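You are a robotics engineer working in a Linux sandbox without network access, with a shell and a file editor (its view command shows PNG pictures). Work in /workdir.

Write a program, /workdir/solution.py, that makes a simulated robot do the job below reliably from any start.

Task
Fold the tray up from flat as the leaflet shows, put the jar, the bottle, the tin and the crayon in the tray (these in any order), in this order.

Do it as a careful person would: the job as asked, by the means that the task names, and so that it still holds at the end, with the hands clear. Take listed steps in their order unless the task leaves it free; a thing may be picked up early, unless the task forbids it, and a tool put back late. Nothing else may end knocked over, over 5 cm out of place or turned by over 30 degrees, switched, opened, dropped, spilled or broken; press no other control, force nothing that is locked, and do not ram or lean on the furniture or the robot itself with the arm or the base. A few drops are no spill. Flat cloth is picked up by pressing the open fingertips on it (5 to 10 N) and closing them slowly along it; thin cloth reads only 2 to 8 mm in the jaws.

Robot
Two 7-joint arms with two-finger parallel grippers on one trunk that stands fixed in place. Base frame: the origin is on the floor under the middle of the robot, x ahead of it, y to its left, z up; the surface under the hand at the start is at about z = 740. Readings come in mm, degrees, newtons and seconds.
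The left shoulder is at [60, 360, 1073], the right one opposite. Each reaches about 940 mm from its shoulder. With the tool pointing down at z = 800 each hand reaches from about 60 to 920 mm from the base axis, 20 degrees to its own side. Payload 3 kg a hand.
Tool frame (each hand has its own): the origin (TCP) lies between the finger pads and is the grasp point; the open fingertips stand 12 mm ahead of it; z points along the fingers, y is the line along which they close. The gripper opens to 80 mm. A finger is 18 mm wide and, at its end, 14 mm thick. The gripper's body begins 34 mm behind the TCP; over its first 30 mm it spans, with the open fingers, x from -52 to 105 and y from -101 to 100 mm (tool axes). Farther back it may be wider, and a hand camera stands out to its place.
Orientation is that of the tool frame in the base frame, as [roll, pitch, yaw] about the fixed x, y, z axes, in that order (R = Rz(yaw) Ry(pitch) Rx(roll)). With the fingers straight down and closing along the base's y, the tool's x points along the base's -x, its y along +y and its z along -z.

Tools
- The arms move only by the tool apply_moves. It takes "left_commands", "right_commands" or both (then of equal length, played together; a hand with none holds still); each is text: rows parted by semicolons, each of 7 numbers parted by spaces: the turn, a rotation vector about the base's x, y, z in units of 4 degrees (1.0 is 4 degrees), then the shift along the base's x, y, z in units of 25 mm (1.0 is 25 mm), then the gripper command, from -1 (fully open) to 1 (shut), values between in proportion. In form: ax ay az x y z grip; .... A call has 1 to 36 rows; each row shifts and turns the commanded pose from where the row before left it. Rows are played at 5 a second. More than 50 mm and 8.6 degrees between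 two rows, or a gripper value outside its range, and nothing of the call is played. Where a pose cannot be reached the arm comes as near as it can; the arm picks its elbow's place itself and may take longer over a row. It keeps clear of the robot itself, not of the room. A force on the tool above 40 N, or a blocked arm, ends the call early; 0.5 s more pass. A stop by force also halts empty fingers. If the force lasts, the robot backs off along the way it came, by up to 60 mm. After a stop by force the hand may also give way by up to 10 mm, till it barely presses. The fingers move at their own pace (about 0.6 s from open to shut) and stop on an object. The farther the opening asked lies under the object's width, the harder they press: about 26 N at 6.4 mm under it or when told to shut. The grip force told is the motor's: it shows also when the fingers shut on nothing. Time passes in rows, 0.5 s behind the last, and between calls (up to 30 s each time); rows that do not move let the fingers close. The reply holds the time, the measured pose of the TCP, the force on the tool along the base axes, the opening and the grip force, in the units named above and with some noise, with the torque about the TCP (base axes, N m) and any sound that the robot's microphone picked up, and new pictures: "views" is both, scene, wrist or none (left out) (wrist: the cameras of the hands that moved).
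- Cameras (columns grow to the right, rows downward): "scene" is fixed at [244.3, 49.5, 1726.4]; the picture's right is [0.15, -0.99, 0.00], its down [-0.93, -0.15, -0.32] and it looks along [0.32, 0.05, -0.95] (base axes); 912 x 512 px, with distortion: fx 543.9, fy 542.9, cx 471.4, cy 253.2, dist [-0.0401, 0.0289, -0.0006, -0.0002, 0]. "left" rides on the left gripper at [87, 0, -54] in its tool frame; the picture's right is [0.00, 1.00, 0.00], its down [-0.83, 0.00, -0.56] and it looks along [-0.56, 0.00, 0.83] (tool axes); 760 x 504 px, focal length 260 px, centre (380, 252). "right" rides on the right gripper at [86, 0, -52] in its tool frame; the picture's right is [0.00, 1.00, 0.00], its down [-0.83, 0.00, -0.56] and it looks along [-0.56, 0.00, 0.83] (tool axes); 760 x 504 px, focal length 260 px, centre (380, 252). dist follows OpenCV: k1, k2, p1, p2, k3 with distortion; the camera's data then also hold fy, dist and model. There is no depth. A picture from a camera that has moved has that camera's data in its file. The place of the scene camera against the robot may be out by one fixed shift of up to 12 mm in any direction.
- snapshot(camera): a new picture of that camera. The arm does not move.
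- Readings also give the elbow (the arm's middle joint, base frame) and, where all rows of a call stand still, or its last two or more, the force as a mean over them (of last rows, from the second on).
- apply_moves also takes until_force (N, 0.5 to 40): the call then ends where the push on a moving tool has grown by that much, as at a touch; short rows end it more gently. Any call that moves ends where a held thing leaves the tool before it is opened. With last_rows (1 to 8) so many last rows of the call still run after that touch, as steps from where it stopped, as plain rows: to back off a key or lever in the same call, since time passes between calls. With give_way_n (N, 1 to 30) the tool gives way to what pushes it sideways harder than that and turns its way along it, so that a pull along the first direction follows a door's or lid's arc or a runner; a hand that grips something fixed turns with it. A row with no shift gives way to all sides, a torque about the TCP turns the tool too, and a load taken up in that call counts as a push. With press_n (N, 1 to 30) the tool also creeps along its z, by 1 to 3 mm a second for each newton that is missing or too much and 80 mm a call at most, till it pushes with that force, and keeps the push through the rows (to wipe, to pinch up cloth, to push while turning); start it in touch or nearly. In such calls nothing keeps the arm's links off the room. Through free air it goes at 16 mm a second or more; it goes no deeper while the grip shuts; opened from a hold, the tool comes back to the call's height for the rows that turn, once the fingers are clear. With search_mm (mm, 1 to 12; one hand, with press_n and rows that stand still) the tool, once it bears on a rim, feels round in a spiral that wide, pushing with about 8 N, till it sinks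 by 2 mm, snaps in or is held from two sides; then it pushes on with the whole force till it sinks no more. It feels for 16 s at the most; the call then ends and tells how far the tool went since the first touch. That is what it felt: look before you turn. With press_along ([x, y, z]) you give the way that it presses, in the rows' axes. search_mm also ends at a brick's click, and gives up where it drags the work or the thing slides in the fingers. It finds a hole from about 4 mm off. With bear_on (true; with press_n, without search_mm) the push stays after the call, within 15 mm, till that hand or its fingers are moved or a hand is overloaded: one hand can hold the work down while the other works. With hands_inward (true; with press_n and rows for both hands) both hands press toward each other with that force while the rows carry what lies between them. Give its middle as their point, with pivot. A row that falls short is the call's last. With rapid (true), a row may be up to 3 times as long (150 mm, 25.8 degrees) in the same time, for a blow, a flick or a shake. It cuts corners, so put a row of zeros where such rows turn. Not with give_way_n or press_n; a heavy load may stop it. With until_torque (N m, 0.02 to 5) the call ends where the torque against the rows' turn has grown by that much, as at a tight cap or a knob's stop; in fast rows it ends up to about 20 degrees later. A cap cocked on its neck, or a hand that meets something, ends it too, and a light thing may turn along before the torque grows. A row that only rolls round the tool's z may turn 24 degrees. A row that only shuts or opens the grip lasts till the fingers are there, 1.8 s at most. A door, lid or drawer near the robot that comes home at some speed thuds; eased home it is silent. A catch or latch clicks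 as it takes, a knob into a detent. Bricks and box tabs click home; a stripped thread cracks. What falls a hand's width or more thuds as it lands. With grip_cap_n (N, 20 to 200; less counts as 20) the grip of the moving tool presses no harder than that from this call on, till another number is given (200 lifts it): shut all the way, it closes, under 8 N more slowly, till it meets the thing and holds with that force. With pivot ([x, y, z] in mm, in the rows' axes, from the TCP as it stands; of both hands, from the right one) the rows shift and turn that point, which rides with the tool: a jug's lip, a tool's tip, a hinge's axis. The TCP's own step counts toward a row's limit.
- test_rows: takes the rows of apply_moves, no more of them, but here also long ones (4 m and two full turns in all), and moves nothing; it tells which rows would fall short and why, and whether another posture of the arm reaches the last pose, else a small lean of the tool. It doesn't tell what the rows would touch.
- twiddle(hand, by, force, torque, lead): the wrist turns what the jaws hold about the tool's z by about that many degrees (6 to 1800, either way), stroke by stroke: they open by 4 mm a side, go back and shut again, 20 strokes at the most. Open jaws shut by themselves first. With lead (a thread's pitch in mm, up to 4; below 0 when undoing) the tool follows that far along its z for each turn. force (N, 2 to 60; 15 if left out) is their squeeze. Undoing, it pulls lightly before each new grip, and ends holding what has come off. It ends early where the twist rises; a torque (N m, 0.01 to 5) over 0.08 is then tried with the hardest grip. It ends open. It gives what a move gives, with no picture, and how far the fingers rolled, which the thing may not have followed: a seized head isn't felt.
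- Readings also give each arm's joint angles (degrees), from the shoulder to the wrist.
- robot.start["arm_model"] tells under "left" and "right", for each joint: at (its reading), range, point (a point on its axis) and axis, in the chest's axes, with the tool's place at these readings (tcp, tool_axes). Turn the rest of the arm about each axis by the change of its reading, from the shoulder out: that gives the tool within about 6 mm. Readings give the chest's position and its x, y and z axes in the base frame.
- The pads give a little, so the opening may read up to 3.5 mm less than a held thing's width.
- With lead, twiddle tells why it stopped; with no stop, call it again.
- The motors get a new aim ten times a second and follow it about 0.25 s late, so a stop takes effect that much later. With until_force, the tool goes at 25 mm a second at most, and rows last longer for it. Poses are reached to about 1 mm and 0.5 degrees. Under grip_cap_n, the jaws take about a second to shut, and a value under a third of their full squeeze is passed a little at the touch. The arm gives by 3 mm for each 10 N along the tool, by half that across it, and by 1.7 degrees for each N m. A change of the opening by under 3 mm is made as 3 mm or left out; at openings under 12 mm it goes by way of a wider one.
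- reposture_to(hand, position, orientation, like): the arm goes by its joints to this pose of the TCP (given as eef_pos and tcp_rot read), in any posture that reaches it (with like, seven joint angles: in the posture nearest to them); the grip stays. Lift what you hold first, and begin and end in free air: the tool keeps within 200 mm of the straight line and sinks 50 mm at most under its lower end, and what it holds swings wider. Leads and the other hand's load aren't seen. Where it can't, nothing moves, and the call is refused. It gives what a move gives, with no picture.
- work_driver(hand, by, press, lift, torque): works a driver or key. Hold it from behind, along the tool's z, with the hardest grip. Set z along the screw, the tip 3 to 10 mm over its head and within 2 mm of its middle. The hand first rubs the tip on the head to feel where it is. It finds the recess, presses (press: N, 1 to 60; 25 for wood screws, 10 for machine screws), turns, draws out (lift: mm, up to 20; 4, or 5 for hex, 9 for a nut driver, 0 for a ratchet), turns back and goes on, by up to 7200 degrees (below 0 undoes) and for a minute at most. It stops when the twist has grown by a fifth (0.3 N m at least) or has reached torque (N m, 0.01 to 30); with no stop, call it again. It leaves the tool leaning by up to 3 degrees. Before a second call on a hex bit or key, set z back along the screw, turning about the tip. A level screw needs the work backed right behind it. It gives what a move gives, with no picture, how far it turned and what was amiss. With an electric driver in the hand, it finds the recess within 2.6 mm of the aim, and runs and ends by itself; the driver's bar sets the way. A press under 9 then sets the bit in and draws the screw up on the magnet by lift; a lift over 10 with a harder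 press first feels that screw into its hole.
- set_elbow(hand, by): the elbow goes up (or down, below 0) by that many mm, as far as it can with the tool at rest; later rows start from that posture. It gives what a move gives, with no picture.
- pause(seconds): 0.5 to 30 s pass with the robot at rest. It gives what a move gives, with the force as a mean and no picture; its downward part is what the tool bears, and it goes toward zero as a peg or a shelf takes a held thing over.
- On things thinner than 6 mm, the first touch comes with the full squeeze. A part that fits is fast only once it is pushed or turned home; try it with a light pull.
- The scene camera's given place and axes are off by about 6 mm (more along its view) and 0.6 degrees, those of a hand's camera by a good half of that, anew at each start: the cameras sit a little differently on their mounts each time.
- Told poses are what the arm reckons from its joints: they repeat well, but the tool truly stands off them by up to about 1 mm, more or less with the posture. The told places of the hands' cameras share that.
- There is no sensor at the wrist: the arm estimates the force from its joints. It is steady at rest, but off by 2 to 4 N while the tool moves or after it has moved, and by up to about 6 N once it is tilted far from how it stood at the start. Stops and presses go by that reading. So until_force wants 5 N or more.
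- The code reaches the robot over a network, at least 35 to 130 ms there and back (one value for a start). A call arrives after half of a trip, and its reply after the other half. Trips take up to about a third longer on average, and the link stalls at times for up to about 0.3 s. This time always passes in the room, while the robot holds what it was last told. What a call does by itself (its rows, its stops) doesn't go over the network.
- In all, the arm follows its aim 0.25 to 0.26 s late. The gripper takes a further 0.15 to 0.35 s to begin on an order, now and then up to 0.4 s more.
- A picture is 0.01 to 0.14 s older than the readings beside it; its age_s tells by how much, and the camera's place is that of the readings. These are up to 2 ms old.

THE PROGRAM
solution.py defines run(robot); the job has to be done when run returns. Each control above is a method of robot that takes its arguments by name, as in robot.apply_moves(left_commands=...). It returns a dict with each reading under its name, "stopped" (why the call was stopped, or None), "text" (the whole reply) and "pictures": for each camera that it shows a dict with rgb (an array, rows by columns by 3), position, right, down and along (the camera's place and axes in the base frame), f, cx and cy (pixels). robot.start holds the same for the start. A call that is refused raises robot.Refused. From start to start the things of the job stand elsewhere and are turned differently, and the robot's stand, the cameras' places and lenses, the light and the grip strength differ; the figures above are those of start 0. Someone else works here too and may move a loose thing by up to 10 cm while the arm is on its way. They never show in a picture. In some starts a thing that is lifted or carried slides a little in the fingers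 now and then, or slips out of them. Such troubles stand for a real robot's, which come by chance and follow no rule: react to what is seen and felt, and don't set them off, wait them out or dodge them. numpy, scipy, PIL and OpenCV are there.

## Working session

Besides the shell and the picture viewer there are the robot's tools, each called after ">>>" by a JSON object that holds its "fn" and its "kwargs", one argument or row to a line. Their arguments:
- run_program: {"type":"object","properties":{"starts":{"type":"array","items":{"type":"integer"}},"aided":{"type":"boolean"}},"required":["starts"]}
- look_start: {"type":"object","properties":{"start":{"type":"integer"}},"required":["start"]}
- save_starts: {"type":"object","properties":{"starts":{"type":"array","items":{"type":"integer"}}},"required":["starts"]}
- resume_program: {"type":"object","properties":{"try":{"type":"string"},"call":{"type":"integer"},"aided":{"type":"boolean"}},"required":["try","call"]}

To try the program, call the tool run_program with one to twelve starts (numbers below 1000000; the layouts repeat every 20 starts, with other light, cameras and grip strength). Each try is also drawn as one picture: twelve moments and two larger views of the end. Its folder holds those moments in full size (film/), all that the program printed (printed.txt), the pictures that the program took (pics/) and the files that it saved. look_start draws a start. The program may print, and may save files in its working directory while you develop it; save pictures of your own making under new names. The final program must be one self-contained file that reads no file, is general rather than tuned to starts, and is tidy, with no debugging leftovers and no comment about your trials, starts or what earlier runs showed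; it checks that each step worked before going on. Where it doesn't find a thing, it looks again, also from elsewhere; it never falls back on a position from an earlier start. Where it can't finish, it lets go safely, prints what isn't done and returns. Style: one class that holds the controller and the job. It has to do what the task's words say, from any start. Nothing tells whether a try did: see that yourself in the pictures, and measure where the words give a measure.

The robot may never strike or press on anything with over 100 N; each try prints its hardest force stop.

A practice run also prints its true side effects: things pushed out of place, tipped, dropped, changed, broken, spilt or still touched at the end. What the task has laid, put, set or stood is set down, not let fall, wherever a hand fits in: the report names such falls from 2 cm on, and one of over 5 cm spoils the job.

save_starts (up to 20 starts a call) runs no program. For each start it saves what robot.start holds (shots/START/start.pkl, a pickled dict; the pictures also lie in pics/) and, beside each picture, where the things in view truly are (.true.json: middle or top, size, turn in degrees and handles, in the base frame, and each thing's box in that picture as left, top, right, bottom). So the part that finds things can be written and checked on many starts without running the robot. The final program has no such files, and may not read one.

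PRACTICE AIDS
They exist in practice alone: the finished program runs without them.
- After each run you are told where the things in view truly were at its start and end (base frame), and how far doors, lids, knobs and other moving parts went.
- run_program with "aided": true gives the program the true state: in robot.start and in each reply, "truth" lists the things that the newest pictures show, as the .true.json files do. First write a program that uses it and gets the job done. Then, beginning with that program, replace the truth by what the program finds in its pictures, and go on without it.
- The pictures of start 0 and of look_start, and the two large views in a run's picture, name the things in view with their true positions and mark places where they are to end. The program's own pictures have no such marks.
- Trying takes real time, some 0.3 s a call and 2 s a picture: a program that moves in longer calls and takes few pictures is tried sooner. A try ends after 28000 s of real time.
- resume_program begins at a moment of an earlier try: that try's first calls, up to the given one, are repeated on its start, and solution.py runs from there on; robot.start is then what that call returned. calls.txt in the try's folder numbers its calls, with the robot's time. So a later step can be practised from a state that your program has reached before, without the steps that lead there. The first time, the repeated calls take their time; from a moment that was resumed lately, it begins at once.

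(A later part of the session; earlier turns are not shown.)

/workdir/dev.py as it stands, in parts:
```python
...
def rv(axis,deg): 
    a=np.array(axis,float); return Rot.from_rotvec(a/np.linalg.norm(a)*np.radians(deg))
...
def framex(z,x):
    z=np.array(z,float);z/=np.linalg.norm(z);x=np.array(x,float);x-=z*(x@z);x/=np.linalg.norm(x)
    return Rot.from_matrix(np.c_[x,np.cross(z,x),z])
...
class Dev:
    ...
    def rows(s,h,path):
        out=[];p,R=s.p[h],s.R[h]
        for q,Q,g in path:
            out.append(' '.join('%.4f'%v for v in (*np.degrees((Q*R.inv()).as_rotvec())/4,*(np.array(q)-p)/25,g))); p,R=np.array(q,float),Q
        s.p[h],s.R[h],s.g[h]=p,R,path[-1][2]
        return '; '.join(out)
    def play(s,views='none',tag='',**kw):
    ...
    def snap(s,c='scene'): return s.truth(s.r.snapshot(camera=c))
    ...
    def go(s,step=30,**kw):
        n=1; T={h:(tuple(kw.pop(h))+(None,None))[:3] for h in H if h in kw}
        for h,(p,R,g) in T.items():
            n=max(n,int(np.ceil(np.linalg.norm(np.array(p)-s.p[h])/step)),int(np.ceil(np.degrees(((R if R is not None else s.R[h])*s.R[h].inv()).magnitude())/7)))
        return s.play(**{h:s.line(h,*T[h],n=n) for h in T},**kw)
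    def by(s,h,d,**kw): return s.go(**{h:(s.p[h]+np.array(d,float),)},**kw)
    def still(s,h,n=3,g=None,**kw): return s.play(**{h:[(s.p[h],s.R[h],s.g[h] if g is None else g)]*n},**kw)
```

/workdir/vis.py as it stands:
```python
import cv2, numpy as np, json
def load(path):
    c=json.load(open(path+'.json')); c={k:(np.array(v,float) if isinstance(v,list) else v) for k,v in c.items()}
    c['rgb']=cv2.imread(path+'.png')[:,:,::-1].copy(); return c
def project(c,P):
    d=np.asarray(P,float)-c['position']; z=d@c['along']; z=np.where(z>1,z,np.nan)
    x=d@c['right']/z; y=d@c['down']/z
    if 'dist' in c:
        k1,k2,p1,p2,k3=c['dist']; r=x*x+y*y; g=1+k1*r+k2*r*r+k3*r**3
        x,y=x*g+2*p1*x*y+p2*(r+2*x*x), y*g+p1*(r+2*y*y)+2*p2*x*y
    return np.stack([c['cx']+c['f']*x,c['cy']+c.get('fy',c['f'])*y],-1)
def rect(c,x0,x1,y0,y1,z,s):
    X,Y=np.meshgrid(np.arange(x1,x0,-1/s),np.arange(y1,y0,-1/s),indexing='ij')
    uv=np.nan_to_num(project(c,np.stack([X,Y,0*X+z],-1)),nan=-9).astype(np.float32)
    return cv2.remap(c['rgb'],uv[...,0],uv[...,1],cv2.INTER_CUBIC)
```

>>> {"fn": "run_program", "kwargs": {
  "starts": [0],
  "aided": true
}}

```text
start 0: the program ran to its end; ended at 33 s after 18 calls; force stops 0; side effects: none; picture: runs/010_start0/film.png
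truly, at the start (base frame, mm): tray middle [610.0, 150.0, 759.0], turned -90.0 degrees; jar middle [660.0, 481.0, 784.0], turned -46.0 degrees; tray inside top [614.0, 150.0, 761.0], turned -90.0 degrees; bottle middle [771.0, -107.0, 784.0], turned 103.0 degrees; tin middle [570.0, 428.0, 770.0], turned -179.0 degrees; crayon middle [523.0, -148.0, 767.0], turned 35.0 degrees; tray left inner wall middle [610.0, 352.0, 759.0], turned to 0.0 degrees (shut 90.0, open 0.0); tray left wall top middle [610.0, 320.0, 759.0], turned to 0.0 degrees (shut 90.0, open 0.0); tray left front ear middle [516.0, 285.0, 759.0], turned to 0.0 degrees (shut 90.0, open 0.0); tray left outer wall middle [610.0, 287.0, 759.0], turned to 0.0 degrees (shut 90.0, open 0.0); tray right inner wall middle [610.0, -52.0, 759.0], turned to 0.0 degrees (shut 90.0, open 0.0); tray left back ear middle [704.0, 285.0, 759.0], turned to 0.0 degrees (shut 90.0, open 0.0); tray right wall top middle [610.0, -20.0, 759.0], turned to 0.0 degrees (shut 90.0, open 0.0); tray right outer wall middle [610.0, 12.0, 759.0], turned to 0.0 degrees (shut 90.0, open 0.0); tray right front ear middle [516.0, 15.0, 759.0], turned to 0.0 degrees (shut 90.0, open 0.0); tray front wall middle [514.0, 150.0, 759.0], turned to 0.0 degrees (shut 90.0, open 0.0)
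truly, at the end (base frame, mm): tray middle [615.0, 149.0, 759.0], turned -90.0 degrees; tray inside top [619.0, 149.0, 761.0], turned -90.0 degrees; bottle middle [771.0, -107.0, 784.0], turned 103.0 degrees; crayon middle [523.0, -148.0, 767.0], turned 35.0 degrees; tray front wall middle [520.0, 149.0, 760.0], turned to 1.0 degrees (shut 90.0, open 0.0); touch-up tray board middle [635.0, 150.0, 749.0], turned -90.0 degrees; tray left front ear middle [521.0, 283.0, 760.0], turned to 0.0 degrees (shut 90.0, open 0.0); tray right front ear middle [521.0, 14.0, 760.0], turned to 0.0 degrees (shut 90.0, open 0.0); tray left outer wall middle [615.0, 286.0, 760.0], turned to 0.0 degrees (shut 90.0, open 0.0); tray right outer wall middle [615.0, 11.0, 760.0], turned to 0.0 degrees (shut 90.0, open 0.0); tray back wall middle [711.0, 149.0, 759.0], turned to -0.0 degrees (shut 90.0, open 0.0); tray left wall top middle [615.0, 318.0, 760.0], turned to -0.0 degrees (shut 90.0, open 0.0); tray right wall top middle [615.0, -21.0, 760.0], turned to -0.0 degrees (shut 90.0, open 0.0); tray right inner wall middle [615.0, -53.0, 760.0], turned to -0.0 degrees (shut 90.0, open 0.0); tray left back ear middle [710.0, 283.0, 760.0], turned to 0.0 degrees (shut 90.0, open 0.0); tray right back ear middle [710.0, 14.0, 760.0], turned to 0.0 degrees (shut 90.0, open 0.0)
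truly, parts that move: tray left inner wall turns from 90 (shut) to 0 (open) degrees: 0 at the start, 0 to 0 on the way, -0 at the end; tray left wall top turns from 90 (shut) to 0 (open) degrees: 0 at the start, 0 to 0 on the way, -0 at the end; tray left front ear turns from 90 (shut) to 0 (open) degrees: 0 at the start, 0 to 0 on the way, 0 at the end; tray left outer wall turns from 90 (shut) to 0 (open) degrees: 0 at the start, 0 to 0 on the way, 0 at the end; tray right inner wall turns from 90 (shut) to 0 (open) degrees: 0 at the start, 0 to 0 on the way, -0 at the end; tray left back ear turns from 90 (shut) to 0 (open) degrees: 0 at the start, 0 to 0 on the way, 0 at the end; tray right wall top turns from 90 (shut) to 0 (open) degrees: 0 at the start, 0 to 0 on the way, -0 at the end; tray right outer wall turns from 90 (shut) to 0 (open) degrees: 0 at the start, 0 to 0 on the way, 0 at the end
over l 519.4 149.9 812.2 e -0.6 -0.1 -0.2 F -2 -1 0 o76
over r 560.9 -200.5 1058.8 e 0.9 -0.5 0.8 F 2 1 2 o80
near l 519.2 150.3 776.5 e -0.8 0.3 0.1 F -0 -0 1 o76
down l 519.0 149.8 773.0 e -1.0 -0.2 0.1 F 0 0 0 o76
press l 519.5 149.7 772.0 e -0.5 -0.3 -0.9 F -2 1 9 o76
  T F=0 B=-0 | 610 150 759 y-90 t0
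close l 520.0 149.3 772.0 e 0.5 -0.4 0.0 F -1 2 11 o70
  T F=0 B=0 | 610 149 759 y-90 t0
tilt l 521.4 149.1 774.7 e 0.3 -0.2 -1.5 F -2 0 12 o69
  T F=1 B=0 | 610 149 759 y-90 t0
tilt l 523.1 149.2 778.0 e 0.3 0.1 -0.8 F -3 0 13 o69
  T F=1 B=0 | 610 149 759 y-90 t0
close l 523.7 149.1 777.9 e 0.6 -0.1 -0.1 F -1 0 10 o66
tilt l 524.9 149.1 781.4 e -0.6 0.0 -0.3 F -6 0 15 o67
  T F=1 B=0 | 609 149 759 y-90 t0
tilt l 527.1 149.0 785.4 e 0.1 -0.1 0.3 F -6 -1 14 o66
  T F=1 B=-0 | 610 149 759 y-90 t0
close l 528.1 148.9 785.0 e 1.0 -0.1 -0.4 F -2 -1 10 o63
tilt l 530.5 149.1 788.5 e 0.1 0.2 0.2 F 0 -0 10 o63
  T F=1 B=-0 | 609 149 759 y-90 t0
tilt l 533.5 149.0 791.1 e 0.4 -0.1 -0.5 F 1 -1 13 o62
  T F=1 B=-0 | 609 149 759 y-90 t0
  T F=1 B=-0 | 609 149 759 y-90 t0
open l 534.3 148.1 795.1 e 0.8 -0.9 4.0 F -1 -1 5 o79
  T F=1 B=-0 | 616 148 759 y-90 t0
off l 530.4 150.0 864.8 e -3.1 1.0 -6.3 F 0 -2 -2 o80
  T F=1 B=-0 | 615 149 759 y-90 t0
  T F=1 B=-0 | 615 149 759 y-90 t0
```

```bash
cd /workdir; cat > mont.py <<'EOF'
import sys,glob,cv2,numpy as np
# mont.py run camera [cols] [scale] [x0 y0 x1 y1] ; optional IDX env
import os
run=glob.glob('runs/%s*'%sys.argv[1])[0]; cam=sys.argv[2]
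cols=int(sys.argv[3]) if len(sys.argv)>3 else 3; sc=float(sys.argv[4]) if len(sys.argv)>4 else 0.5
box=list(map(int,sys.argv[5:9])) if len(sys.argv)>8 else None
fs=sorted(glob.glob(f'{run}/film/*.png' if cam=='film' else f'{run}/pics/*_{cam}.png'))
if 'IDX' in os.environ: fs=eval('[fs[i] for i in %s]'%os.environ['IDX']) if ',' in os.environ['IDX'] and ':' not in os.environ['IDX'] else eval('fs[%s]'%os.environ['IDX'])
ims=[]
for f in fs:
    a=cv2.imread(f)
    if box: a=a[box[1]:box[3],box[0]:box[2]]
    a=cv2.resize(a,None,fx=sc,fy=sc,interpolation=cv2.INTER_AREA if sc<1 else cv2.INTER_CUBIC)
    cv2.putText(a,os.path.basename(f)[:-4],(3,14),0,0.45,(0,0,255),1); ims.append(a)
while len(ims)%cols: ims.append(ims[0]*0)
cv2.imwrite('tmp/m.jpg',np.vstack([np.hstack(ims[i:i+cols]) for i in range(0,len(ims),cols)]))
EOF
IDX=1:7 python3 mont.py 010 left 3 1 180 230 600 450
```

```text
(no output)
```

View /workdir/tmp/m.jpg

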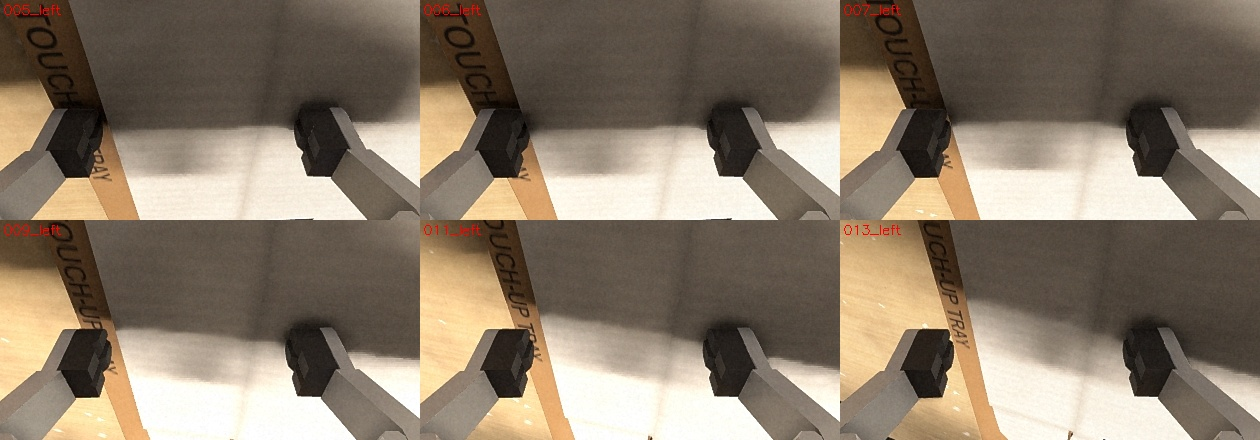

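```bash
cd /workdir; pip list 2>/dev/null | tr -s ' ' | tr '\n' ';' | cut -c1-600; cat > solution.py <<'EOF'
import sys; sys.path.insert(0,'/workdir')
from dev import *
def run(robot):
    d=Dev(robot)
    C=np.array([610,150,758.])
    d.go(left=(C+[-175,150,160],D,1),right=(C+[25,-200,200],rv([0,0,1],90)*D,-1))
    RR=framex([-0.25,0,-1],[1,0,0])
    d.go(left=(C+[-175,90,60],D,1),right=(C+[45,-30,60],RR,-1))
    d.go(left=(C+[-175,90,20],),right=(C+[45,-30,22],))
    d.by('right',[0,0,-15],step=2,until_force=8)
    d.still('right',4,press_n=6,press_along=[0,0,-1],tag='rpress')
    d.by('right',[-28,0,0],step=3,press_n=6,press_along=[0,0,-1],tag='drag')
    d.still('right',5,press_n=25,press_along=[0,0,-1],bear_on=True,tag='rpress')
    T=d.snap()
    x=T['tray']['centre'][0]-126-9
    d.go(left=([x-8,240,758+3],),step=10,tag='z')
    d.still('left',8,press_n=5,press_along=[1,0,0],tag='edge')
    d.snap()
    for k in range(4):
        d.by('left',[0,0,6],step=2,press_n=5,press_along=[1,0,0],tag='up',views='scene')
    p0=d.p['left'].copy(); a1=np.degrees(np.arcsin(24/60))
    def arc(a): 
        f=lambda a:np.array([60*(1-np.cos(np.radians(a))),0,60*np.sin(np.radians(a))])
        return p0+f(a)-f(a1)
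    for a0 in range(30,90,15):
        d.play(left=[(arc(a),rv([0,1,0],-(a-22)/4)*D,1) for a in np.linspace(a0,a0+15,6)[1:]],tag='arc%d'%(a0+15),views='scene')
    d.by('left',[-60,0,0],tag='off',views='scene')
    robot.pause(seconds=5); d.snap()
EOF
```

```text
(no output)
```

>>> {"fn": "run_program", "kwargs": {
  "starts": [0],
  "aided": true
}}

```text
start 0: the program crashed; ended at 9 s after 5 calls; force stops 0; side effects: none; picture: runs/011_start0/film.png
truly, at the start (base frame, mm): tray middle [610.0, 150.0, 759.0], turned -90.0 degrees; jar middle [660.0, 481.0, 784.0], turned -46.0 degrees; tray inside top [614.0, 150.0, 761.0], turned -90.0 degrees; bottle middle [771.0, -107.0, 784.0], turned 103.0 degrees; tin middle [570.0, 428.0, 770.0], turned -179.0 degrees; crayon middle [523.0, -148.0, 767.0], turned 35.0 degrees; tray left inner wall middle [610.0, 352.0, 759.0], turned to 0.0 degrees (shut 90.0, open 0.0); tray left wall top middle [610.0, 320.0, 759.0], turned to 0.0 degrees (shut 90.0, open 0.0); tray left front ear middle [516.0, 285.0, 759.0], turned to 0.0 degrees (shut 90.0, open 0.0); tray left outer wall middle [610.0, 287.0, 759.0], turned to 0.0 degrees (shut 90.0, open 0.0); tray right inner wall middle [610.0, -52.0, 759.0], turned to 0.0 degrees (shut 90.0, open 0.0); tray left back ear middle [704.0, 285.0, 759.0], turned to 0.0 degrees (shut 90.0, open 0.0); tray right wall top middle [610.0, -20.0, 759.0], turned to 0.0 degrees (shut 90.0, open 0.0); tray right outer wall middle [610.0, 12.0, 759.0], turned to 0.0 degrees (shut 90.0, open 0.0); tray right front ear middle [516.0, 15.0, 759.0], turned to 0.0 degrees (shut 90.0, open 0.0); tray front wall middle [514.0, 150.0, 759.0], turned to 0.0 degrees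 (shut 90.0, open 0.0)
truly, at the end (base frame, mm): tray middle [610.0, 150.0, 759.0], turned -90.0 degrees; jar middle [660.0, 481.0, 784.0], turned -46.0 degrees; tray inside top [614.0, 150.0, 761.0], turned -90.0 degrees; bottle middle [771.0, -107.0, 784.0], turned 103.0 degrees; tin middle [570.0, 428.0, 770.0], turned -179.0 degrees; crayon middle [523.0, -148.0, 767.0], turned 35.0 degrees; touch-up tray board middle [635.0, 150.0, 749.0], turned -90.0 degrees; tray back wall middle [706.0, 150.0, 759.0], turned to 0.0 degrees (shut 90.0, open 0.0); tray left front ear middle [516.0, 285.0, 759.0], turned to 0.0 degrees (shut 90.0, open 0.0); tray right outer wall middle [610.0, 12.0, 759.0], turned to 0.0 degrees (shut 90.0, open 0.0); tray right back ear middle [704.0, 15.0, 759.0], turned to 0.0 degrees (shut 90.0, open 0.0); tray front wall middle [514.0, 150.0, 759.0], turned to 0.0 degrees (shut 90.0, open 0.0); tray right wall top middle [610.0, -20.0, 759.0], turned to 0.0 degrees (shut 90.0, open 0.0); tray right front ear middle [516.0, 15.0, 759.0], turned to 0.0 degrees (shut 90.0, open 0.0); tray left outer wall middle [610.0, 287.0, 759.0], turned to 0.0 degrees (shut 90.0, open 0.0); tray left back ear middle [704.0, 285.0, 759.0], turned to 0.0 degrees (shut 90.0, open 0.0)
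truly, parts that move: tray left inner wall turns from 90 (shut) to 0 (open) degrees: 0 at the start, 0 to 0 on the way, 0 at the end; tray left wall top turns from 90 (shut) to 0 (open) degrees: 0 at the start, 0 to 0 on the way, 0 at the end; tray left front ear turns from 90 (shut) to 0 (open) degrees: 0 at the start, 0 to 0 on the way, 0 at the end; tray left outer wall turns from 90 (shut) to 0 (open) degrees: 0 at the start, 0 to 0 on the way, 0 at the end; tray right inner wall turns from 90 (shut) to 0 (open) degrees: 0 at the start, 0 to 0 on the way, 0 at the end; tray left back ear turns from 90 (shut) to 0 (open) degrees: 0 at the start, 0 to 0 on the way, 0 at the end; tray right wall top turns from 90 (shut) to 0 (open) degrees: 0 at the start, 0 to 0 on the way, 0 at the end; tray right outer wall turns from 90 (shut) to 0 (open) degrees: 0 at the start, 0 to 0 on the way, 0 at the end
    KEY right hand out of reach, approached as far as the arm can row 1 (row 1: the arm is stretched; short by 3.0 mm and 0.0 degrees)
time_s: 8.5
left_eef_pos: [434.5, 240.9, 778.2]
left_tcp_rot: [180.0, -0.1, 180.0]
left_wrist_force: [0.4, -1.8, -0.3]
left_wrist_torque: [0.07, -0.03, -0.05]
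left_opening: 0.0
left_grasp_force: 20.5
left_joint angles: [6.3, 16.6, 8.0, 155.0, -14.8, 8.9, 28.6]
left_elbow: [226.0, 330.1, 1352.0]
right_eef_pos: [652.1, 119.4, 780.7]
right_tcp_rot: [-179.9, 14.2, 0.1]
right_wrist_force: [2.7, 0.6, 1.4]
right_wrist_torque: [-0.01, 0.25, 0.0]
right_opening: 79.9
right_grasp_force: 0.0
right_joint angles: [30.7, 81.9, 21.7, 27.8, -13.3, 83.2, -140.9]
right_elbow: [323.0, -167.8, 1042.0]
right hand out of reach, approached as far as the arm can: row 1 (row 1: the arm is stretched; short by 3.0 mm and 0.0 degrees)
right joints allow a turn about the tool's z of: [260.0, -70.0]
chest position: [0.0, -0.0, 1073.2]
chest axes: [[1.0, 0.0, 0.0], [0.0, 1.0, 0.0], [0.0, 0.0, 1.0]]
  T F=0 B=0 | 610 150 759 y-90 t0
fell short
```

```bash
cd /workdir; sed -i 's/RR=framex(\[-0.25,0,-1\],\[1,0,0\])/RR=framex([0,0,-1],[1,0,0])/; s/C+\[45,-30,/C+[48,-50,/g; s/-175,90,/-175,95,/g; s/x-8,240/x-8,245/' solution.py
```

```text
(no output)
```

>>> {"fn": "run_program", "kwargs": {
  "starts": [0],
  "aided": true
}}

```text
start 0: the program ran to its end; ended at 37 s after 22 calls; force stops 0; side effects: touch up is still touched; picture: runs/012_start0/film.png
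truly, at the start (base frame, mm): tray middle [610.0, 150.0, 759.0], turned -90.0 degrees; jar middle [660.0, 481.0, 784.0], turned -46.0 degrees; tray inside top [614.0, 150.0, 761.0], turned -90.0 degrees; bottle middle [771.0, -107.0, 784.0], turned 103.0 degrees; tin middle [570.0, 428.0, 770.0], turned -179.0 degrees; crayon middle [523.0, -148.0, 767.0], turned 35.0 degrees; tray left inner wall middle [610.0, 352.0, 759.0], turned to 0.0 degrees (shut 90.0, open 0.0); tray left wall top middle [610.0, 320.0, 759.0], turned to 0.0 degrees (shut 90.0, open 0.0); tray left front ear middle [516.0, 285.0, 759.0], turned to 0.0 degrees (shut 90.0, open 0.0); tray left outer wall middle [610.0, 287.0, 759.0], turned to 0.0 degrees (shut 90.0, open 0.0); tray right inner wall middle [610.0, -52.0, 759.0], turned to 0.0 degrees (shut 90.0, open 0.0); tray left back ear middle [704.0, 285.0, 759.0], turned to 0.0 degrees (shut 90.0, open 0.0); tray right wall top middle [610.0, -20.0, 759.0], turned to 0.0 degrees (shut 90.0, open 0.0); tray right outer wall middle [610.0, 12.0, 759.0], turned to 0.0 degrees (shut 90.0, open 0.0); tray right front ear middle [516.0, 15.0, 759.0], turned to 0.0 degrees (shut 90.0, open 0.0); tray front wall middle [514.0, 150.0, 759.0], turned to 0.0 degrees (shut 90.0, open 0.0)
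truly, at the end (base frame, mm): tray middle [599.0, 152.0, 759.0], turned -91.0 degrees; jar middle [660.0, 481.0, 784.0], turned -46.0 degrees; tray inside top [603.0, 152.0, 761.0], turned -91.0 degrees; bottle middle [771.0, -107.0, 784.0], turned 103.0 degrees; tin middle [570.0, 428.0, 770.0], turned -179.0 degrees; crayon middle [523.0, -148.0, 767.0], turned 35.0 degrees; touch-up tray board middle [635.0, 150.0, 749.0], turned -90.0 degrees; tray back wall middle [695.0, 151.0, 759.0], turned to 0.0 degrees (shut 90.0, open 0.0); tray left front ear middle [506.0, 288.0, 760.0], turned to 0.0 degrees (shut 90.0, open 0.0); tray right outer wall middle [597.0, 15.0, 759.0], turned to 0.0 degrees (shut 90.0, open 0.0); tray right back ear middle [692.0, 16.0, 759.0], turned to 0.0 degrees (shut 90.0, open 0.0); tray front wall middle [503.0, 153.0, 760.0], turned to 0.0 degrees (shut 90.0, open 0.0); tray right wall top middle [597.0, -18.0, 760.0], turned to -0.0 degrees (shut 90.0, open 0.0); tray right front ear middle [503.0, 19.0, 760.0], turned to 0.0 degrees (shut 90.0, open 0.0); tray right inner wall middle [597.0, -49.0, 760.0], turned to -0.0 degrees (shut 90.0, open 0.0); tray left outer wall middle [601.0, 290.0, 759.0], turned to 0.0 degrees (shut 90.0, open 0.0)
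truly, parts that move: tray left inner wall turns from 90 (shut) to 0 (open) degrees: 0 at the start, 0 to 0 on the way, -0 at the end; tray left wall top turns from 90 (shut) to 0 (open) degrees: 0 at the start, 0 to 0 on the way, -0 at the end; tray left front ear turns from 90 (shut) to 0 (open) degrees: 0 at the start, 0 to 0 on the way, 0 at the end; tray left outer wall turns from 90 (shut) to 0 (open) degrees: 0 at the start, 0 to 0 on the way, 0 at the end; tray right inner wall turns from 90 (shut) to 0 (open) degrees: 0 at the start, 0 to 0 on the way, -0 at the end; tray left back ear turns from 90 (shut) to 0 (open) degrees: 0 at the start, 0 to 0 on the way, 0 at the end; tray right wall top turns from 90 (shut) to 0 (open) degrees: 0 at the start, 0 to 0 on the way, -0 at the end; tray right outer wall turns from 90 (shut) to 0 (open) degrees: 0 at the start, 0 to 0 on the way, 0 at the end
  STOP row 7 (right hand): the force on the tool changed by as much as was a
rpress r 658.4 100.7 773.2 e -0.1 0.0 -0.1 F 0 -2 7 o80
drag r 629.9 100.2 773.0 e -0.5 -0.5 -0.2 F 5 -0 5 o80
rpress r 630.2 100.6 772.8 e 0.3 0.4 -0.2 F -3 -7 24 o80
  T F=0 B=0 | 598 152 759 y-91 t0
z l 454.2 246.2 761.0 e -0.8 1.2 0.0 F 0 -4 0 o0
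edge l 456.3 246.4 760.9 e 1.3 1.4 -0.1 F -5 -2 -0 o0
  T F=0 B=0 | 598 152 759 y-91 t0
up l 456.3 246.3 765.9 e 0.0 -0.1 -1.0 F -5 -1 -1 o0
  T F=0 B=0 | 599 152 759 y-91 t0
up l 458.4 246.4 773.2 e 2.1 0.1 1.3 F 0 -2 -0 o0
  T F=0 B=0 | 599 152 759 y-91 t0
up l 463.6 245.9 778.5 e 5.2 -0.5 -0.7 F 1 -1 -0 o0
  T F=0 B=0 | 599 152 759 y-91 t0
up l 468.5 246.1 785.0 e 4.9 0.2 0.5 F -2 -1 -1 o0
  T F=0 B=0 | 599 152 759 y-91 t0
arc45 l 480.4 246.0 803.5 e -0.7 -0.1 0.1 F -1 1 -1 o0
  T F=0 B=0 | 599 152 759 y-91 t0
arc60 l 493.2 245.9 813.5 e -0.3 -0.2 0.5 F 0 -2 -2 o0
  T F=0 B=0 | 599 152 759 y-91 t0
arc75 l 508.1 245.8 819.4 e 0.1 -0.3 0.4 F -2 1 1 o0
  T F=0 B=0 | 599 152 759 y-91 t0
arc90 l 523.6 246.2 820.9 e 0.1 0.1 -0.1 F -1 -2 -0 o0
  T F=0 B=0 | 599 152 759 y-91 t0
off l 463.9 245.4 820.7 e 0.4 -0.7 -0.3 F 1 -2 1 o0
  T F=0 B=0 | 599 152 759 y-91 t0
  T F=0 B=0 | 599 152 759 y-91 t0
```

```bash
cd /workdir; cat > solution.py <<'EOF'
import sys; sys.path.insert(0,'/workdir')
from dev import *
def run(robot):
    d=Dev(robot)
    for k in range(4):
        d.by('right',[-20,0,0],step=1.5,press_n=10,press_along=[0,0,-1],tag='drag')
        T=d.snap()
        d.by('right',[0,0,5])
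        d.go(right=([T['tray']['centre'][0]+50,100,776],))
        d.by('right',[0,0,-3],step=1)
        if T['tray']['centre'][0]<583: break
    d.still('right',5,press_n=25,press_along=[0,0,-1],bear_on=True,tag='rpress')
    T=d.snap()
    x=T['tray']['centre'][0]-126-9
    d.go(left=([x-8,245,758+3],),step=10,tag='z')
    d.still('left',8,press_n=5,press_along=[1,0,0],tag='edge')
    d.snap()
    for k in range(4):
        d.by('left',[0,0,6],step=2,press_n=5,press_along=[1,0,0],tag='up',views='scene')
    p0=d.p['left'].copy(); a1=np.degrees(np.arcsin(24/60))
    def arc(a): 
        f=lambda a:np.array([60*(1-np.cos(np.radians(a))),0,60*np.sin(np.radians(a))])
        return p0+f(a)-f(a1)
    for a0 in range(30,90,15):
        d.play(left=[(arc(a),rv([0,1,0],-(a-22)/4)*D,1) for a in np.linspace(a0,a0+15,6)[1:]],tag='arc%d'%(a0+15),views='scene')
    d.by('left',[-60,0,0],tag='off',views='scene')
    robot.pause(seconds=5); d.snap()
EOF
```

```text
(no output)
```

>>> {"fn": "resume_program", "kwargs": {
  "try": "012_start0",
  "call": 5,
  "aided": true
}}

```text
start 0: the program ran to its end; ended at 54 s after 31 calls; force stops 0; side effects: touch up is still touched; picture: runs/013_start0/film.png
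truly, at the start (base frame, mm): tray middle [610.0, 150.0, 759.0], turned -90.0 degrees; jar middle [660.0, 481.0, 784.0], turned -46.0 degrees; tray inside top [614.0, 150.0, 761.0], turned -90.0 degrees; bottle middle [771.0, -107.0, 784.0], turned 103.0 degrees; tin middle [570.0, 428.0, 770.0], turned -179.0 degrees; crayon middle [523.0, -148.0, 767.0], turned 35.0 degrees; tray left inner wall middle [610.0, 352.0, 759.0], turned to 0.0 degrees (shut 90.0, open 0.0); tray left wall top middle [610.0, 320.0, 759.0], turned to 0.0 degrees (shut 90.0, open 0.0); tray left front ear middle [516.0, 285.0, 759.0], turned to 0.0 degrees (shut 90.0, open 0.0); tray left outer wall middle [610.0, 287.0, 759.0], turned to 0.0 degrees (shut 90.0, open 0.0); tray right inner wall middle [610.0, -52.0, 759.0], turned to 0.0 degrees (shut 90.0, open 0.0); tray left back ear middle [704.0, 285.0, 759.0], turned to 0.0 degrees (shut 90.0, open 0.0); tray right wall top middle [610.0, -20.0, 759.0], turned to 0.0 degrees (shut 90.0, open 0.0); tray right outer wall middle [610.0, 12.0, 759.0], turned to 0.0 degrees (shut 90.0, open 0.0); tray right front ear middle [516.0, 15.0, 759.0], turned to 0.0 degrees (shut 90.0, open 0.0); tray front wall middle [514.0, 150.0, 759.0], turned to 0.0 degrees (shut 90.0, open 0.0)
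truly, at the end (base frame, mm): tray middle [582.0, 153.0, 759.0], turned -92.0 degrees; jar middle [660.0, 481.0, 784.0], turned -46.0 degrees; tray inside top [586.0, 153.0, 761.0], turned -92.0 degrees; bottle middle [771.0, -107.0, 784.0], turned 103.0 degrees; tin middle [570.0, 428.0, 770.0], turned -179.0 degrees; crayon middle [523.0, -148.0, 767.0], turned 35.0 degrees; touch-up tray board middle [635.0, 150.0, 749.0], turned -90.0 degrees; tray back wall middle [678.0, 149.0, 760.0], turned to 0.9 degrees (shut 90.0, open 0.0); tray left front ear middle [494.0, 291.0, 760.0], turned to 0.0 degrees (shut 90.0, open 0.0); tray right back ear middle [671.0, 15.0, 760.0], turned to 0.1 degrees (shut 90.0, open 0.0); tray right outer wall middle [577.0, 16.0, 760.0], turned to 0.1 degrees (shut 90.0, open 0.0); tray front wall middle [487.0, 157.0, 759.0], turned to -0.0 degrees (shut 90.0, open 0.0); tray right wall top middle [576.0, -17.0, 760.0], turned to -0.0 degrees (shut 90.0, open 0.0); tray left outer wall middle [588.0, 290.0, 760.0], turned to 0.0 degrees (shut 90.0, open 0.0); tray right inner wall middle [574.0, -49.0, 760.0], turned to -0.0 degrees (shut 90.0, open 0.0); tray right front ear middle [483.0, 22.0, 760.0], turned to 0.0 degrees (shut 90.0, open 0.0)
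truly, parts that move: tray left inner wall turns from 90 (shut) to 0 (open) degrees: 0 at the start, 0 to 0 on the way, -0 at the end; tray left wall top turns from 90 (shut) to 0 (open) degrees: 0 at the start, 0 to 0 on the way, 0 at the end; tray left front ear turns from 90 (shut) to 0 (open) degrees: 0 at the start, 0 to 0 on the way, 0 at the end; tray left outer wall turns from 90 (shut) to 0 (open) degrees: 0 at the start, 0 to 0 on the way, 0 at the end; tray right inner wall turns from 90 (shut) to 0 (open) degrees: 0 at the start, 0 to 0 on the way, -0 at the end; tray left back ear turns from 90 (shut) to 0 (open) degrees: 0 at the start, 0 to 0 on the way, 0 at the end; tray right wall top turns from 90 (shut) to 0 (open) degrees: 0 at the start, 0 to 0 on the way, -0 at the end; tray right outer wall turns from 90 (shut) to 0 (open) degrees: 0 at the start, 0 to 0.1 on the way, 0.1 at the end
drag r 640.6 100.4 773.2 e 2.1 -0.1 0.2 F 6 -1 10 o80
  T F=0 B=0 | 598 151 759 y-91 t0
drag r 628.5 99.7 773.2 e 0.5 -0.3 0.2 F 7 -1 10 o80
  T F=0 B=0 | 588 150 759 y-91 t0
drag r 618.3 99.9 773.3 e 0.3 -0.1 0.3 F 5 -0 8 o80
  T F=0 B=0 | 577 151 759 y-92 t0
rpress r 625.9 100.8 773.1 e -1.1 0.8 0.1 F -6 -8 25 o80
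  T F=0 B=0 | 580 152 759 y-92 t0
z l 436.9 244.9 761.3 e -0.1 -0.1 0.3 F 0 -0 -1 o0
edge l 450.0 245.9 761.3 e 13.0 0.9 0.3 F -3 -2 -2 o0
  T F=0 B=0 | 580 152 759 y-92 t0
up l 450.7 246.1 766.3 e 0.7 0.2 -1.0 F -3 0 -3 o0
  T F=5 B=0 | 581 152 759 y-92 t0
up l 451.7 245.5 772.3 e 1.0 -0.6 0.0 F -2 0 -2 o0
  T F=6 B=0 | 582 153 760 y-92 t0
up l 453.4 245.5 777.6 e 1.7 0.0 -0.7 F -4 -1 -3 o0
  T F=9 B=0 | 582 153 760 y-92 t0
up l 455.8 245.0 785.6 e 2.4 -0.5 2.0 F -2 -1 -1 o0
  T F=-0 B=1 | 582 153 759 y-92 t0
arc45 l 468.6 245.4 803.8 e 0.2 0.4 -0.2 F -1 -1 -1 o0
  T F=-0 B=1 | 582 153 759 y-92 t0
arc60 l 480.5 245.7 813.1 e -0.3 0.7 -0.5 F -1 -0 -1 o0
  T F=-0 B=1 | 582 153 759 y-92 t0
arc75 l 495.5 245.3 819.2 e 0.2 0.3 -0.4 F -0 -3 -1 o0
  T F=-0 B=1 | 582 153 759 y-92 t0
arc90 l 510.3 245.1 821.5 e -0.5 0.1 -0.1 F 0 -3 0 o0
  T F=-0 B=1 | 582 153 759 y-92 t0
off l 450.7 245.5 821.7 e -0.1 0.5 0.1 F -2 -1 0 o0
  T F=-0 B=1 | 582 153 759 y-92 t0
  T F=-0 B=1 | 582 153 759 y-92 t0
```

```bash
cd /workdir; cat runs/013_start0/calls.txt | tr '\n' ';' | cut -c1-700; cat > solution.py <<'EOF'
import sys; sys.path.insert(0,'/workdir')
from dev import *
def run(robot):
    d=Dev(robot)
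    T=d.snap()
    c=np.array(T['tray']['centre'])
    d.by('right',[0,0,6]); d.go(right=([c[0]+15,98,779],)); d.by('right',[0,0,-5.5],step=1)
    d.still('right',5,press_n=30,press_along=[0,0,-1],bear_on=True,tag='rpress')
    T=d.snap()
    hx=T['tray front wall']['pivot'][0]+3
    R=rv([0,1,0],-20)*D
    def at(a,r=57):
        a=np.radians(a); P=np.array([hx-r*np.cos(a),245,759.5+r*np.sin(a)])
        return P-R.apply([-9,0,3])
    d.go(left=(at(0,70)+[0,0,15],R),step=10)
    d.go(left=(at(0,70),R),step=10,tag='z')
    d.go(left=(at(0,58),R),step=3,tag='in')
    d.snap()
    a0=0
    for a1 in (10,20,30,45,60,75):
        d.play(left=[(at(a,58-a/10),R,1) for a in np.linspace(a0,a1,6)[1:]],tag='arc%d'%a1,views='scene'); a0=a1
    d.by('left',[-50,0,-10],tag='off',views='scene')
    robot.pause(seconds=5); d.snap()
EOF
```

```text
1 3.2 s apply_moves;2 6.5 s apply_moves;3 7.5 s apply_moves;4 9.4 s apply_moves;5 10.8 s apply_moves;6 14.2 s apply_moves;7 14.3 s snapshot;8 15.2 s apply_moves;9 16.0 s apply_moves;10 17.2 s apply_moves;11 20.7 s apply_moves;12 20.8 s snapshot;13 21.6 s apply_moves;14 22.4 s apply_moves;15 23.7 s apply_moves;16 27.1 s apply_moves;17 27.2 s snapshot;18 28.1 s apply_moves;19 28.9 s apply_moves;20 30.1 s apply_moves;21 31.8 s apply_moves;22 31.9 s snapshot;23 32.9 s apply_moves;24 35.1 s apply_moves;25 35.2 s snapshot;26 36.5 s apply_moves;27 37.7 s apply_moves;28 39.0 s apply_moves;29 40.2 s apply_moves;30 41.8 s apply_moves;31 43.5 s apply_moves;32 45.1 s apply_moves;33 46.7 s apply_moves;34
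```

>>> {"fn": "resume_program", "kwargs": {
  "try": "013_start0",
  "call": 20,
  "aided": true
}}

```text
start 0: the program ran to its end; ended at 57 s after 19 calls; force stops 0; side effects: touch up is still touched; picture: runs/014_start0/film.png
truly, at the start (base frame, mm): tray middle [610.0, 150.0, 759.0], turned -90.0 degrees; jar middle [660.0, 481.0, 784.0], turned -46.0 degrees; tray inside top [614.0, 150.0, 761.0], turned -90.0 degrees; bottle middle [771.0, -107.0, 784.0], turned 103.0 degrees; tin middle [570.0, 428.0, 770.0], turned -179.0 degrees; crayon middle [523.0, -148.0, 767.0], turned 35.0 degrees; tray left inner wall middle [610.0, 352.0, 759.0], turned to 0.0 degrees (shut 90.0, open 0.0); tray left wall top middle [610.0, 320.0, 759.0], turned to 0.0 degrees (shut 90.0, open 0.0); tray left front ear middle [516.0, 285.0, 759.0], turned to 0.0 degrees (shut 90.0, open 0.0); tray left outer wall middle [610.0, 287.0, 759.0], turned to 0.0 degrees (shut 90.0, open 0.0); tray right inner wall middle [610.0, -52.0, 759.0], turned to 0.0 degrees (shut 90.0, open 0.0); tray left back ear middle [704.0, 285.0, 759.0], turned to 0.0 degrees (shut 90.0, open 0.0); tray right wall top middle [610.0, -20.0, 759.0], turned to 0.0 degrees (shut 90.0, open 0.0); tray right outer wall middle [610.0, 12.0, 759.0], turned to 0.0 degrees (shut 90.0, open 0.0); tray right front ear middle [516.0, 15.0, 759.0], turned to 0.0 degrees (shut 90.0, open 0.0); tray front wall middle [514.0, 150.0, 759.0], turned to 0.0 degrees (shut 90.0, open 0.0)
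truly, at the end (base frame, mm): tray middle [583.0, 153.0, 759.0], turned -93.0 degrees; jar middle [660.0, 481.0, 784.0], turned -46.0 degrees; tray inside top [587.0, 153.0, 761.0], turned -93.0 degrees; bottle middle [771.0, -107.0, 784.0], turned 103.0 degrees; tin middle [570.0, 428.0, 770.0], turned -179.0 degrees; touch-up tray board middle [635.0, 150.0, 749.0], turned -90.0 degrees; tray left front ear middle [500.0, 292.0, 774.0], turned to 0.0 degrees (shut 90.0, open 0.0); tray right outer wall middle [576.0, 16.0, 759.0], turned to 0.0 degrees (shut 90.0, open 0.0); tray back wall middle [679.0, 148.0, 760.0], turned to 0.1 degrees (shut 90.0, open 0.0); tray front wall middle [492.0, 158.0, 775.0], turned to 31.8 degrees (shut 90.0, open 0.0); tray right back ear middle [671.0, 14.0, 760.0], turned to 0.0 degrees (shut 90.0, open 0.0); tray right wall top middle [575.0, -17.0, 760.0], turned to -0.0 degrees (shut 90.0, open 0.0); tray right front ear middle [487.0, 23.0, 774.0], turned to 0.0 degrees (shut 90.0, open 0.0); tray right inner wall middle [573.0, -48.0, 760.0], turned to -0.0 degrees (shut 90.0, open 0.0); tray left outer wall middle [590.0, 290.0, 759.0], turned to 0.0 degrees (shut 90.0, open 0.0); tray left wall top middle [592.0, 323.0, 759.0], turned to 0.0 degrees (shut 90.0, open 0.0)
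truly, parts that move: tray left inner wall turns from 90 (shut) to 0 (open) degrees: 0 at the start, 0 to 0 on the way, 0 at the end; tray left wall top turns from 90 (shut) to 0 (open) degrees: 0 at the start, 0 to 0 on the way, 0 at the end; tray left front ear turns from 90 (shut) to 0 (open) degrees: 0 at the start, 0 to 0 on the way, 0 at the end; tray left outer wall turns from 90 (shut) to 0 (open) degrees: 0 at the start, 0 to 0 on the way, 0 at the end; tray right inner wall turns from 90 (shut) to 0 (open) degrees: 0 at the start, 0 to 0 on the way, -0 at the end; tray left back ear turns from 90 (shut) to 0 (open) degrees: 0 at the start, 0 to 0 on the way, 0 at the end; tray right wall top turns from 90 (shut) to 0 (open) degrees: 0 at the start, 0 to 0 on the way, -0 at the end; tray right outer wall turns from 90 (shut) to 0 (open) degrees: 0 at the start, 0 to 0 on the way, 0 at the end
  T F=0 B=0 | 579 151 759 y-92 t0
rpress r 594.2 98.5 773.0 e 0.2 0.5 -0.5 F -6 -6 31 o80
  T F=0 B=0 | 578 152 759 y-92 t0
z l 436.1 245.6 758.9 e 0.6 0.6 -0.3 F -1 -3 1 o0
in l 447.4 245.7 759.1 e -0.1 0.7 -0.1 F -3 -2 -0 o0
  T F=0 B=0 | 579 152 759 y-92 t0
arc10 l 448.9 246.2 768.3 e -0.5 1.2 -0.8 F -4 1 -2 o0
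  T F=9 B=0 | 580 152 759 y-92 t0
arc20 l 451.2 246.9 776.8 e -1.7 1.9 -1.6 F -5 4 -5 o0
  T F=16 B=0 | 581 153 759 y-92 t0
arc30 l 455.9 247.3 785.5 e -2.0 2.3 -1.2 F -7 2 -5 o0
  T F=25 B=0 | 581 153 759 y-93 t0
arc45 l 464.8 247.3 796.8 e -2.9 2.3 -0.3 F -11 2 0 o0
  T F=38 B=0 | 583 153 759 y-93 t0
arc60 l 478.4 245.6 805.0 e -1.1 0.6 0.7 F -8 -1 1 o0
  T F=55 B=0 | 583 153 759 y-93 t0
arc75 l 491.4 245.3 808.4 e -1.0 0.3 0.4 F -6 -2 3 o0
  T F=69 B=0 | 583 153 759 y-93 t0
off l 442.7 245.5 798.3 e 0.3 0.5 0.3 F 0 -0 1 o0
  T F=32 B=0 | 583 153 759 y-93 t0
  T F=32 B=0 | 583 153 759 y-93 t0
```

```bash
cd /workdir
cat > solution.py <<'EOF'
import sys; sys.path.insert(0,'/workdir')
from dev import *
import re, time
def run(robot):
    d=Dev(robot)
    Z=lambda a: rv([0,0,1],a)*D
    P=np.array([520,-40,900.])
    first=True
    for ry in (0,90,180):
        d.go(left=([520,330,900],D,1),right=(P,Z(ry),1))
        for ly in (0,-90,-180):
            out=[]
            for dx,dy,dz in ((0,1,0),(.7,.7,0),(1,0,0),(-.7,.7,0),(-1,0,0)):
                e=np.array([dx,dy,dz]);e=e/np.linalg.norm(e)
                keep=(d.p['left'],d.R['left'])
                path=[(keep[0],Z(ly/2),1),(keep[0],Z(ly),1)]
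                if dy==0: path+=[(P+e*220+[0,250,0],Z(ly),1)]
                else: path+=[(P+e*300,Z(ly),1)]
                ds=list(range(280 if dy else 220,50,-8))
                path+=[(P+e*k,Z(ly),1) for k in ds]
                r=robot.test_rows(left_commands=d.rows('left',path)); d.p['left'],d.R['left']=keep
                if first: print(r['text'][:500]); first=False
                m=re.search(r'row (\d+)',r['text'])
                k=int(m.group(1)) if m else 0
                out.append('%s%s'%(ds[k-4] if k>=4 else 'r%d'%k,'' if 'other arm' in r['text'] else '?'))
            print(ry,ly,out)
EOF
```

```text
(no output)
```

>>> {"fn": "run_program", "kwargs": {
  "starts": [0]
}}

```text
start 0: the program ran to its end; ended at 14 s after 48 calls; force stops 0; side effects: none; picture: runs/015_start0/film.png
truly, at the start (base frame, mm): tray middle [610.0, 150.0, 759.0], turned -90.0 degrees; jar middle [660.0, 481.0, 784.0], turned -46.0 degrees; tray inside top [614.0, 150.0, 761.0], turned -90.0 degrees; bottle middle [771.0, -107.0, 784.0], turned 103.0 degrees; tin middle [570.0, 428.0, 770.0], turned -179.0 degrees; crayon middle [523.0, -148.0, 767.0], turned 35.0 degrees; tray left inner wall middle [610.0, 352.0, 759.0], turned to 0.0 degrees (shut 90.0, open 0.0); tray left wall top middle [610.0, 320.0, 759.0], turned to 0.0 degrees (shut 90.0, open 0.0); tray left front ear middle [516.0, 285.0, 759.0], turned to 0.0 degrees (shut 90.0, open 0.0); tray left outer wall middle [610.0, 287.0, 759.0], turned to 0.0 degrees (shut 90.0, open 0.0); tray right inner wall middle [610.0, -52.0, 759.0], turned to 0.0 degrees (shut 90.0, open 0.0); tray left back ear middle [704.0, 285.0, 759.0], turned to 0.0 degrees (shut 90.0, open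 0.0); tray right wall top middle [610.0, -20.0, 759.0], turned to 0.0 degrees (shut 90.0, open 0.0); tray right outer wall middle [610.0, 12.0, 759.0], turned to 0.0 degrees (shut 90.0, open 0.0); tray right front ear middle [516.0, 15.0, 759.0], turned to 0.0 degrees (shut 90.0, open 0.0); tray front wall middle [514.0, 150.0, 759.0], turned to 0.0 degrees (shut 90.0, open 0.0)
truly, at the end (base frame, mm): tray middle [610.0, 150.0, 759.0], turned -90.0 degrees; jar middle [660.0, 481.0, 784.0], turned -46.0 degrees; tray inside top [614.0, 150.0, 761.0], turned -90.0 degrees; bottle middle [771.0, -107.0, 784.0], turned 103.0 degrees; tin middle [570.0, 428.0, 770.0], turned -179.0 degrees; crayon middle [523.0, -148.0, 767.0], turned 35.0 degrees; tray left front ear middle [516.0, 285.0, 759.0], turned to 0.0 degrees (shut 90.0, open 0.0); tray right front ear middle [516.0, 15.0, 759.0], turned to 0.0 degrees (shut 90.0, open 0.0); tray right inner wall middle [610.0, -52.0, 759.0], turned to 0.0 degrees (shut 90.0, open 0.0); tray left wall top middle [610.0, 320.0, 759.0], turned to 0.0 degrees (shut 90.0, open 0.0); tray right wall top middle [610.0, -20.0, 759.0], turned to 0.0 degrees (shut 90.0, open 0.0); tray left inner wall middle [610.0, 352.0, 759.0], turned to 0.0 degrees (shut 90.0, open 0.0); tray left outer wall middle [610.0, 287.0, 759.0], turned to 0.0 degrees (shut 90.0, open 0.0); tray right outer wall middle [610.0, 12.0, 759.0], turned to 0.0 degrees (shut 90.0, open 0.0); tray front wall middle [514.0, 150.0, 759.0], turned to 0.0 degrees (shut 90.0, open 0.0); tray left back ear middle [704.0, 285.0, 759.0], turned to 0.0 degrees (shut 90.0, open 0.0)
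truly, parts that move: tray left inner wall turns from 90 (shut) to 0 (open) degrees: 0 at the start, 0 to 0 on the way, 0 at the end; tray left wall top turns from 90 (shut) to 0 (open) degrees: 0 at the start, 0 to 0 on the way, 0 at the end; tray left front ear turns from 90 (shut) to 0 (open) degrees: 0 at the start, 0 to 0 on the way, 0 at the end; tray left outer wall turns from 90 (shut) to 0 (open) degrees: 0 at the start, 0 to 0 on the way, 0 at the end; tray right inner wall turns from 90 (shut) to 0 (open) degrees: 0 at the start, 0 to 0 on the way, 0 at the end; tray left back ear turns from 90 (shut) to 0 (open) degrees: 0 at the start, 0 to 0 on the way, 0 at the end; tray right wall top turns from 90 (shut) to 0 (open) degrees: 0 at the start, 0 to 0 on the way, 0 at the end; tray right outer wall turns from 90 (shut) to 0 (open) degrees: 0 at the start, 0 to 0 on the way, 0 at the end
left hand would fall short: row 28, 29, 30, 31, 32 (row 28: the arm would meet the other arm; short by 8.0 mm and 0.0 degrees; no clear posture reaches the last pose from here; it does with the tool turned by [-21.0, 21.0, 0.0] degrees about the base axes)
0 0 ['88', '88', '220', '152', '220']
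0 -90 ['88', '88', '220', '152', '220']
0 -180 ['88', '88', '212', '152', '220']
90 0 ['88', '88', '220', '136', '220']
90 -90 ['88', '88', '220', '136', '220']
90 -180 ['88', '88', '212', '136', '220']
180 0 ['88', '88', '220', '120', '212']
180 -90 ['88', '88', '220', '120', '212']
180 -180 ['88', '88', '212', '120', '212']
```

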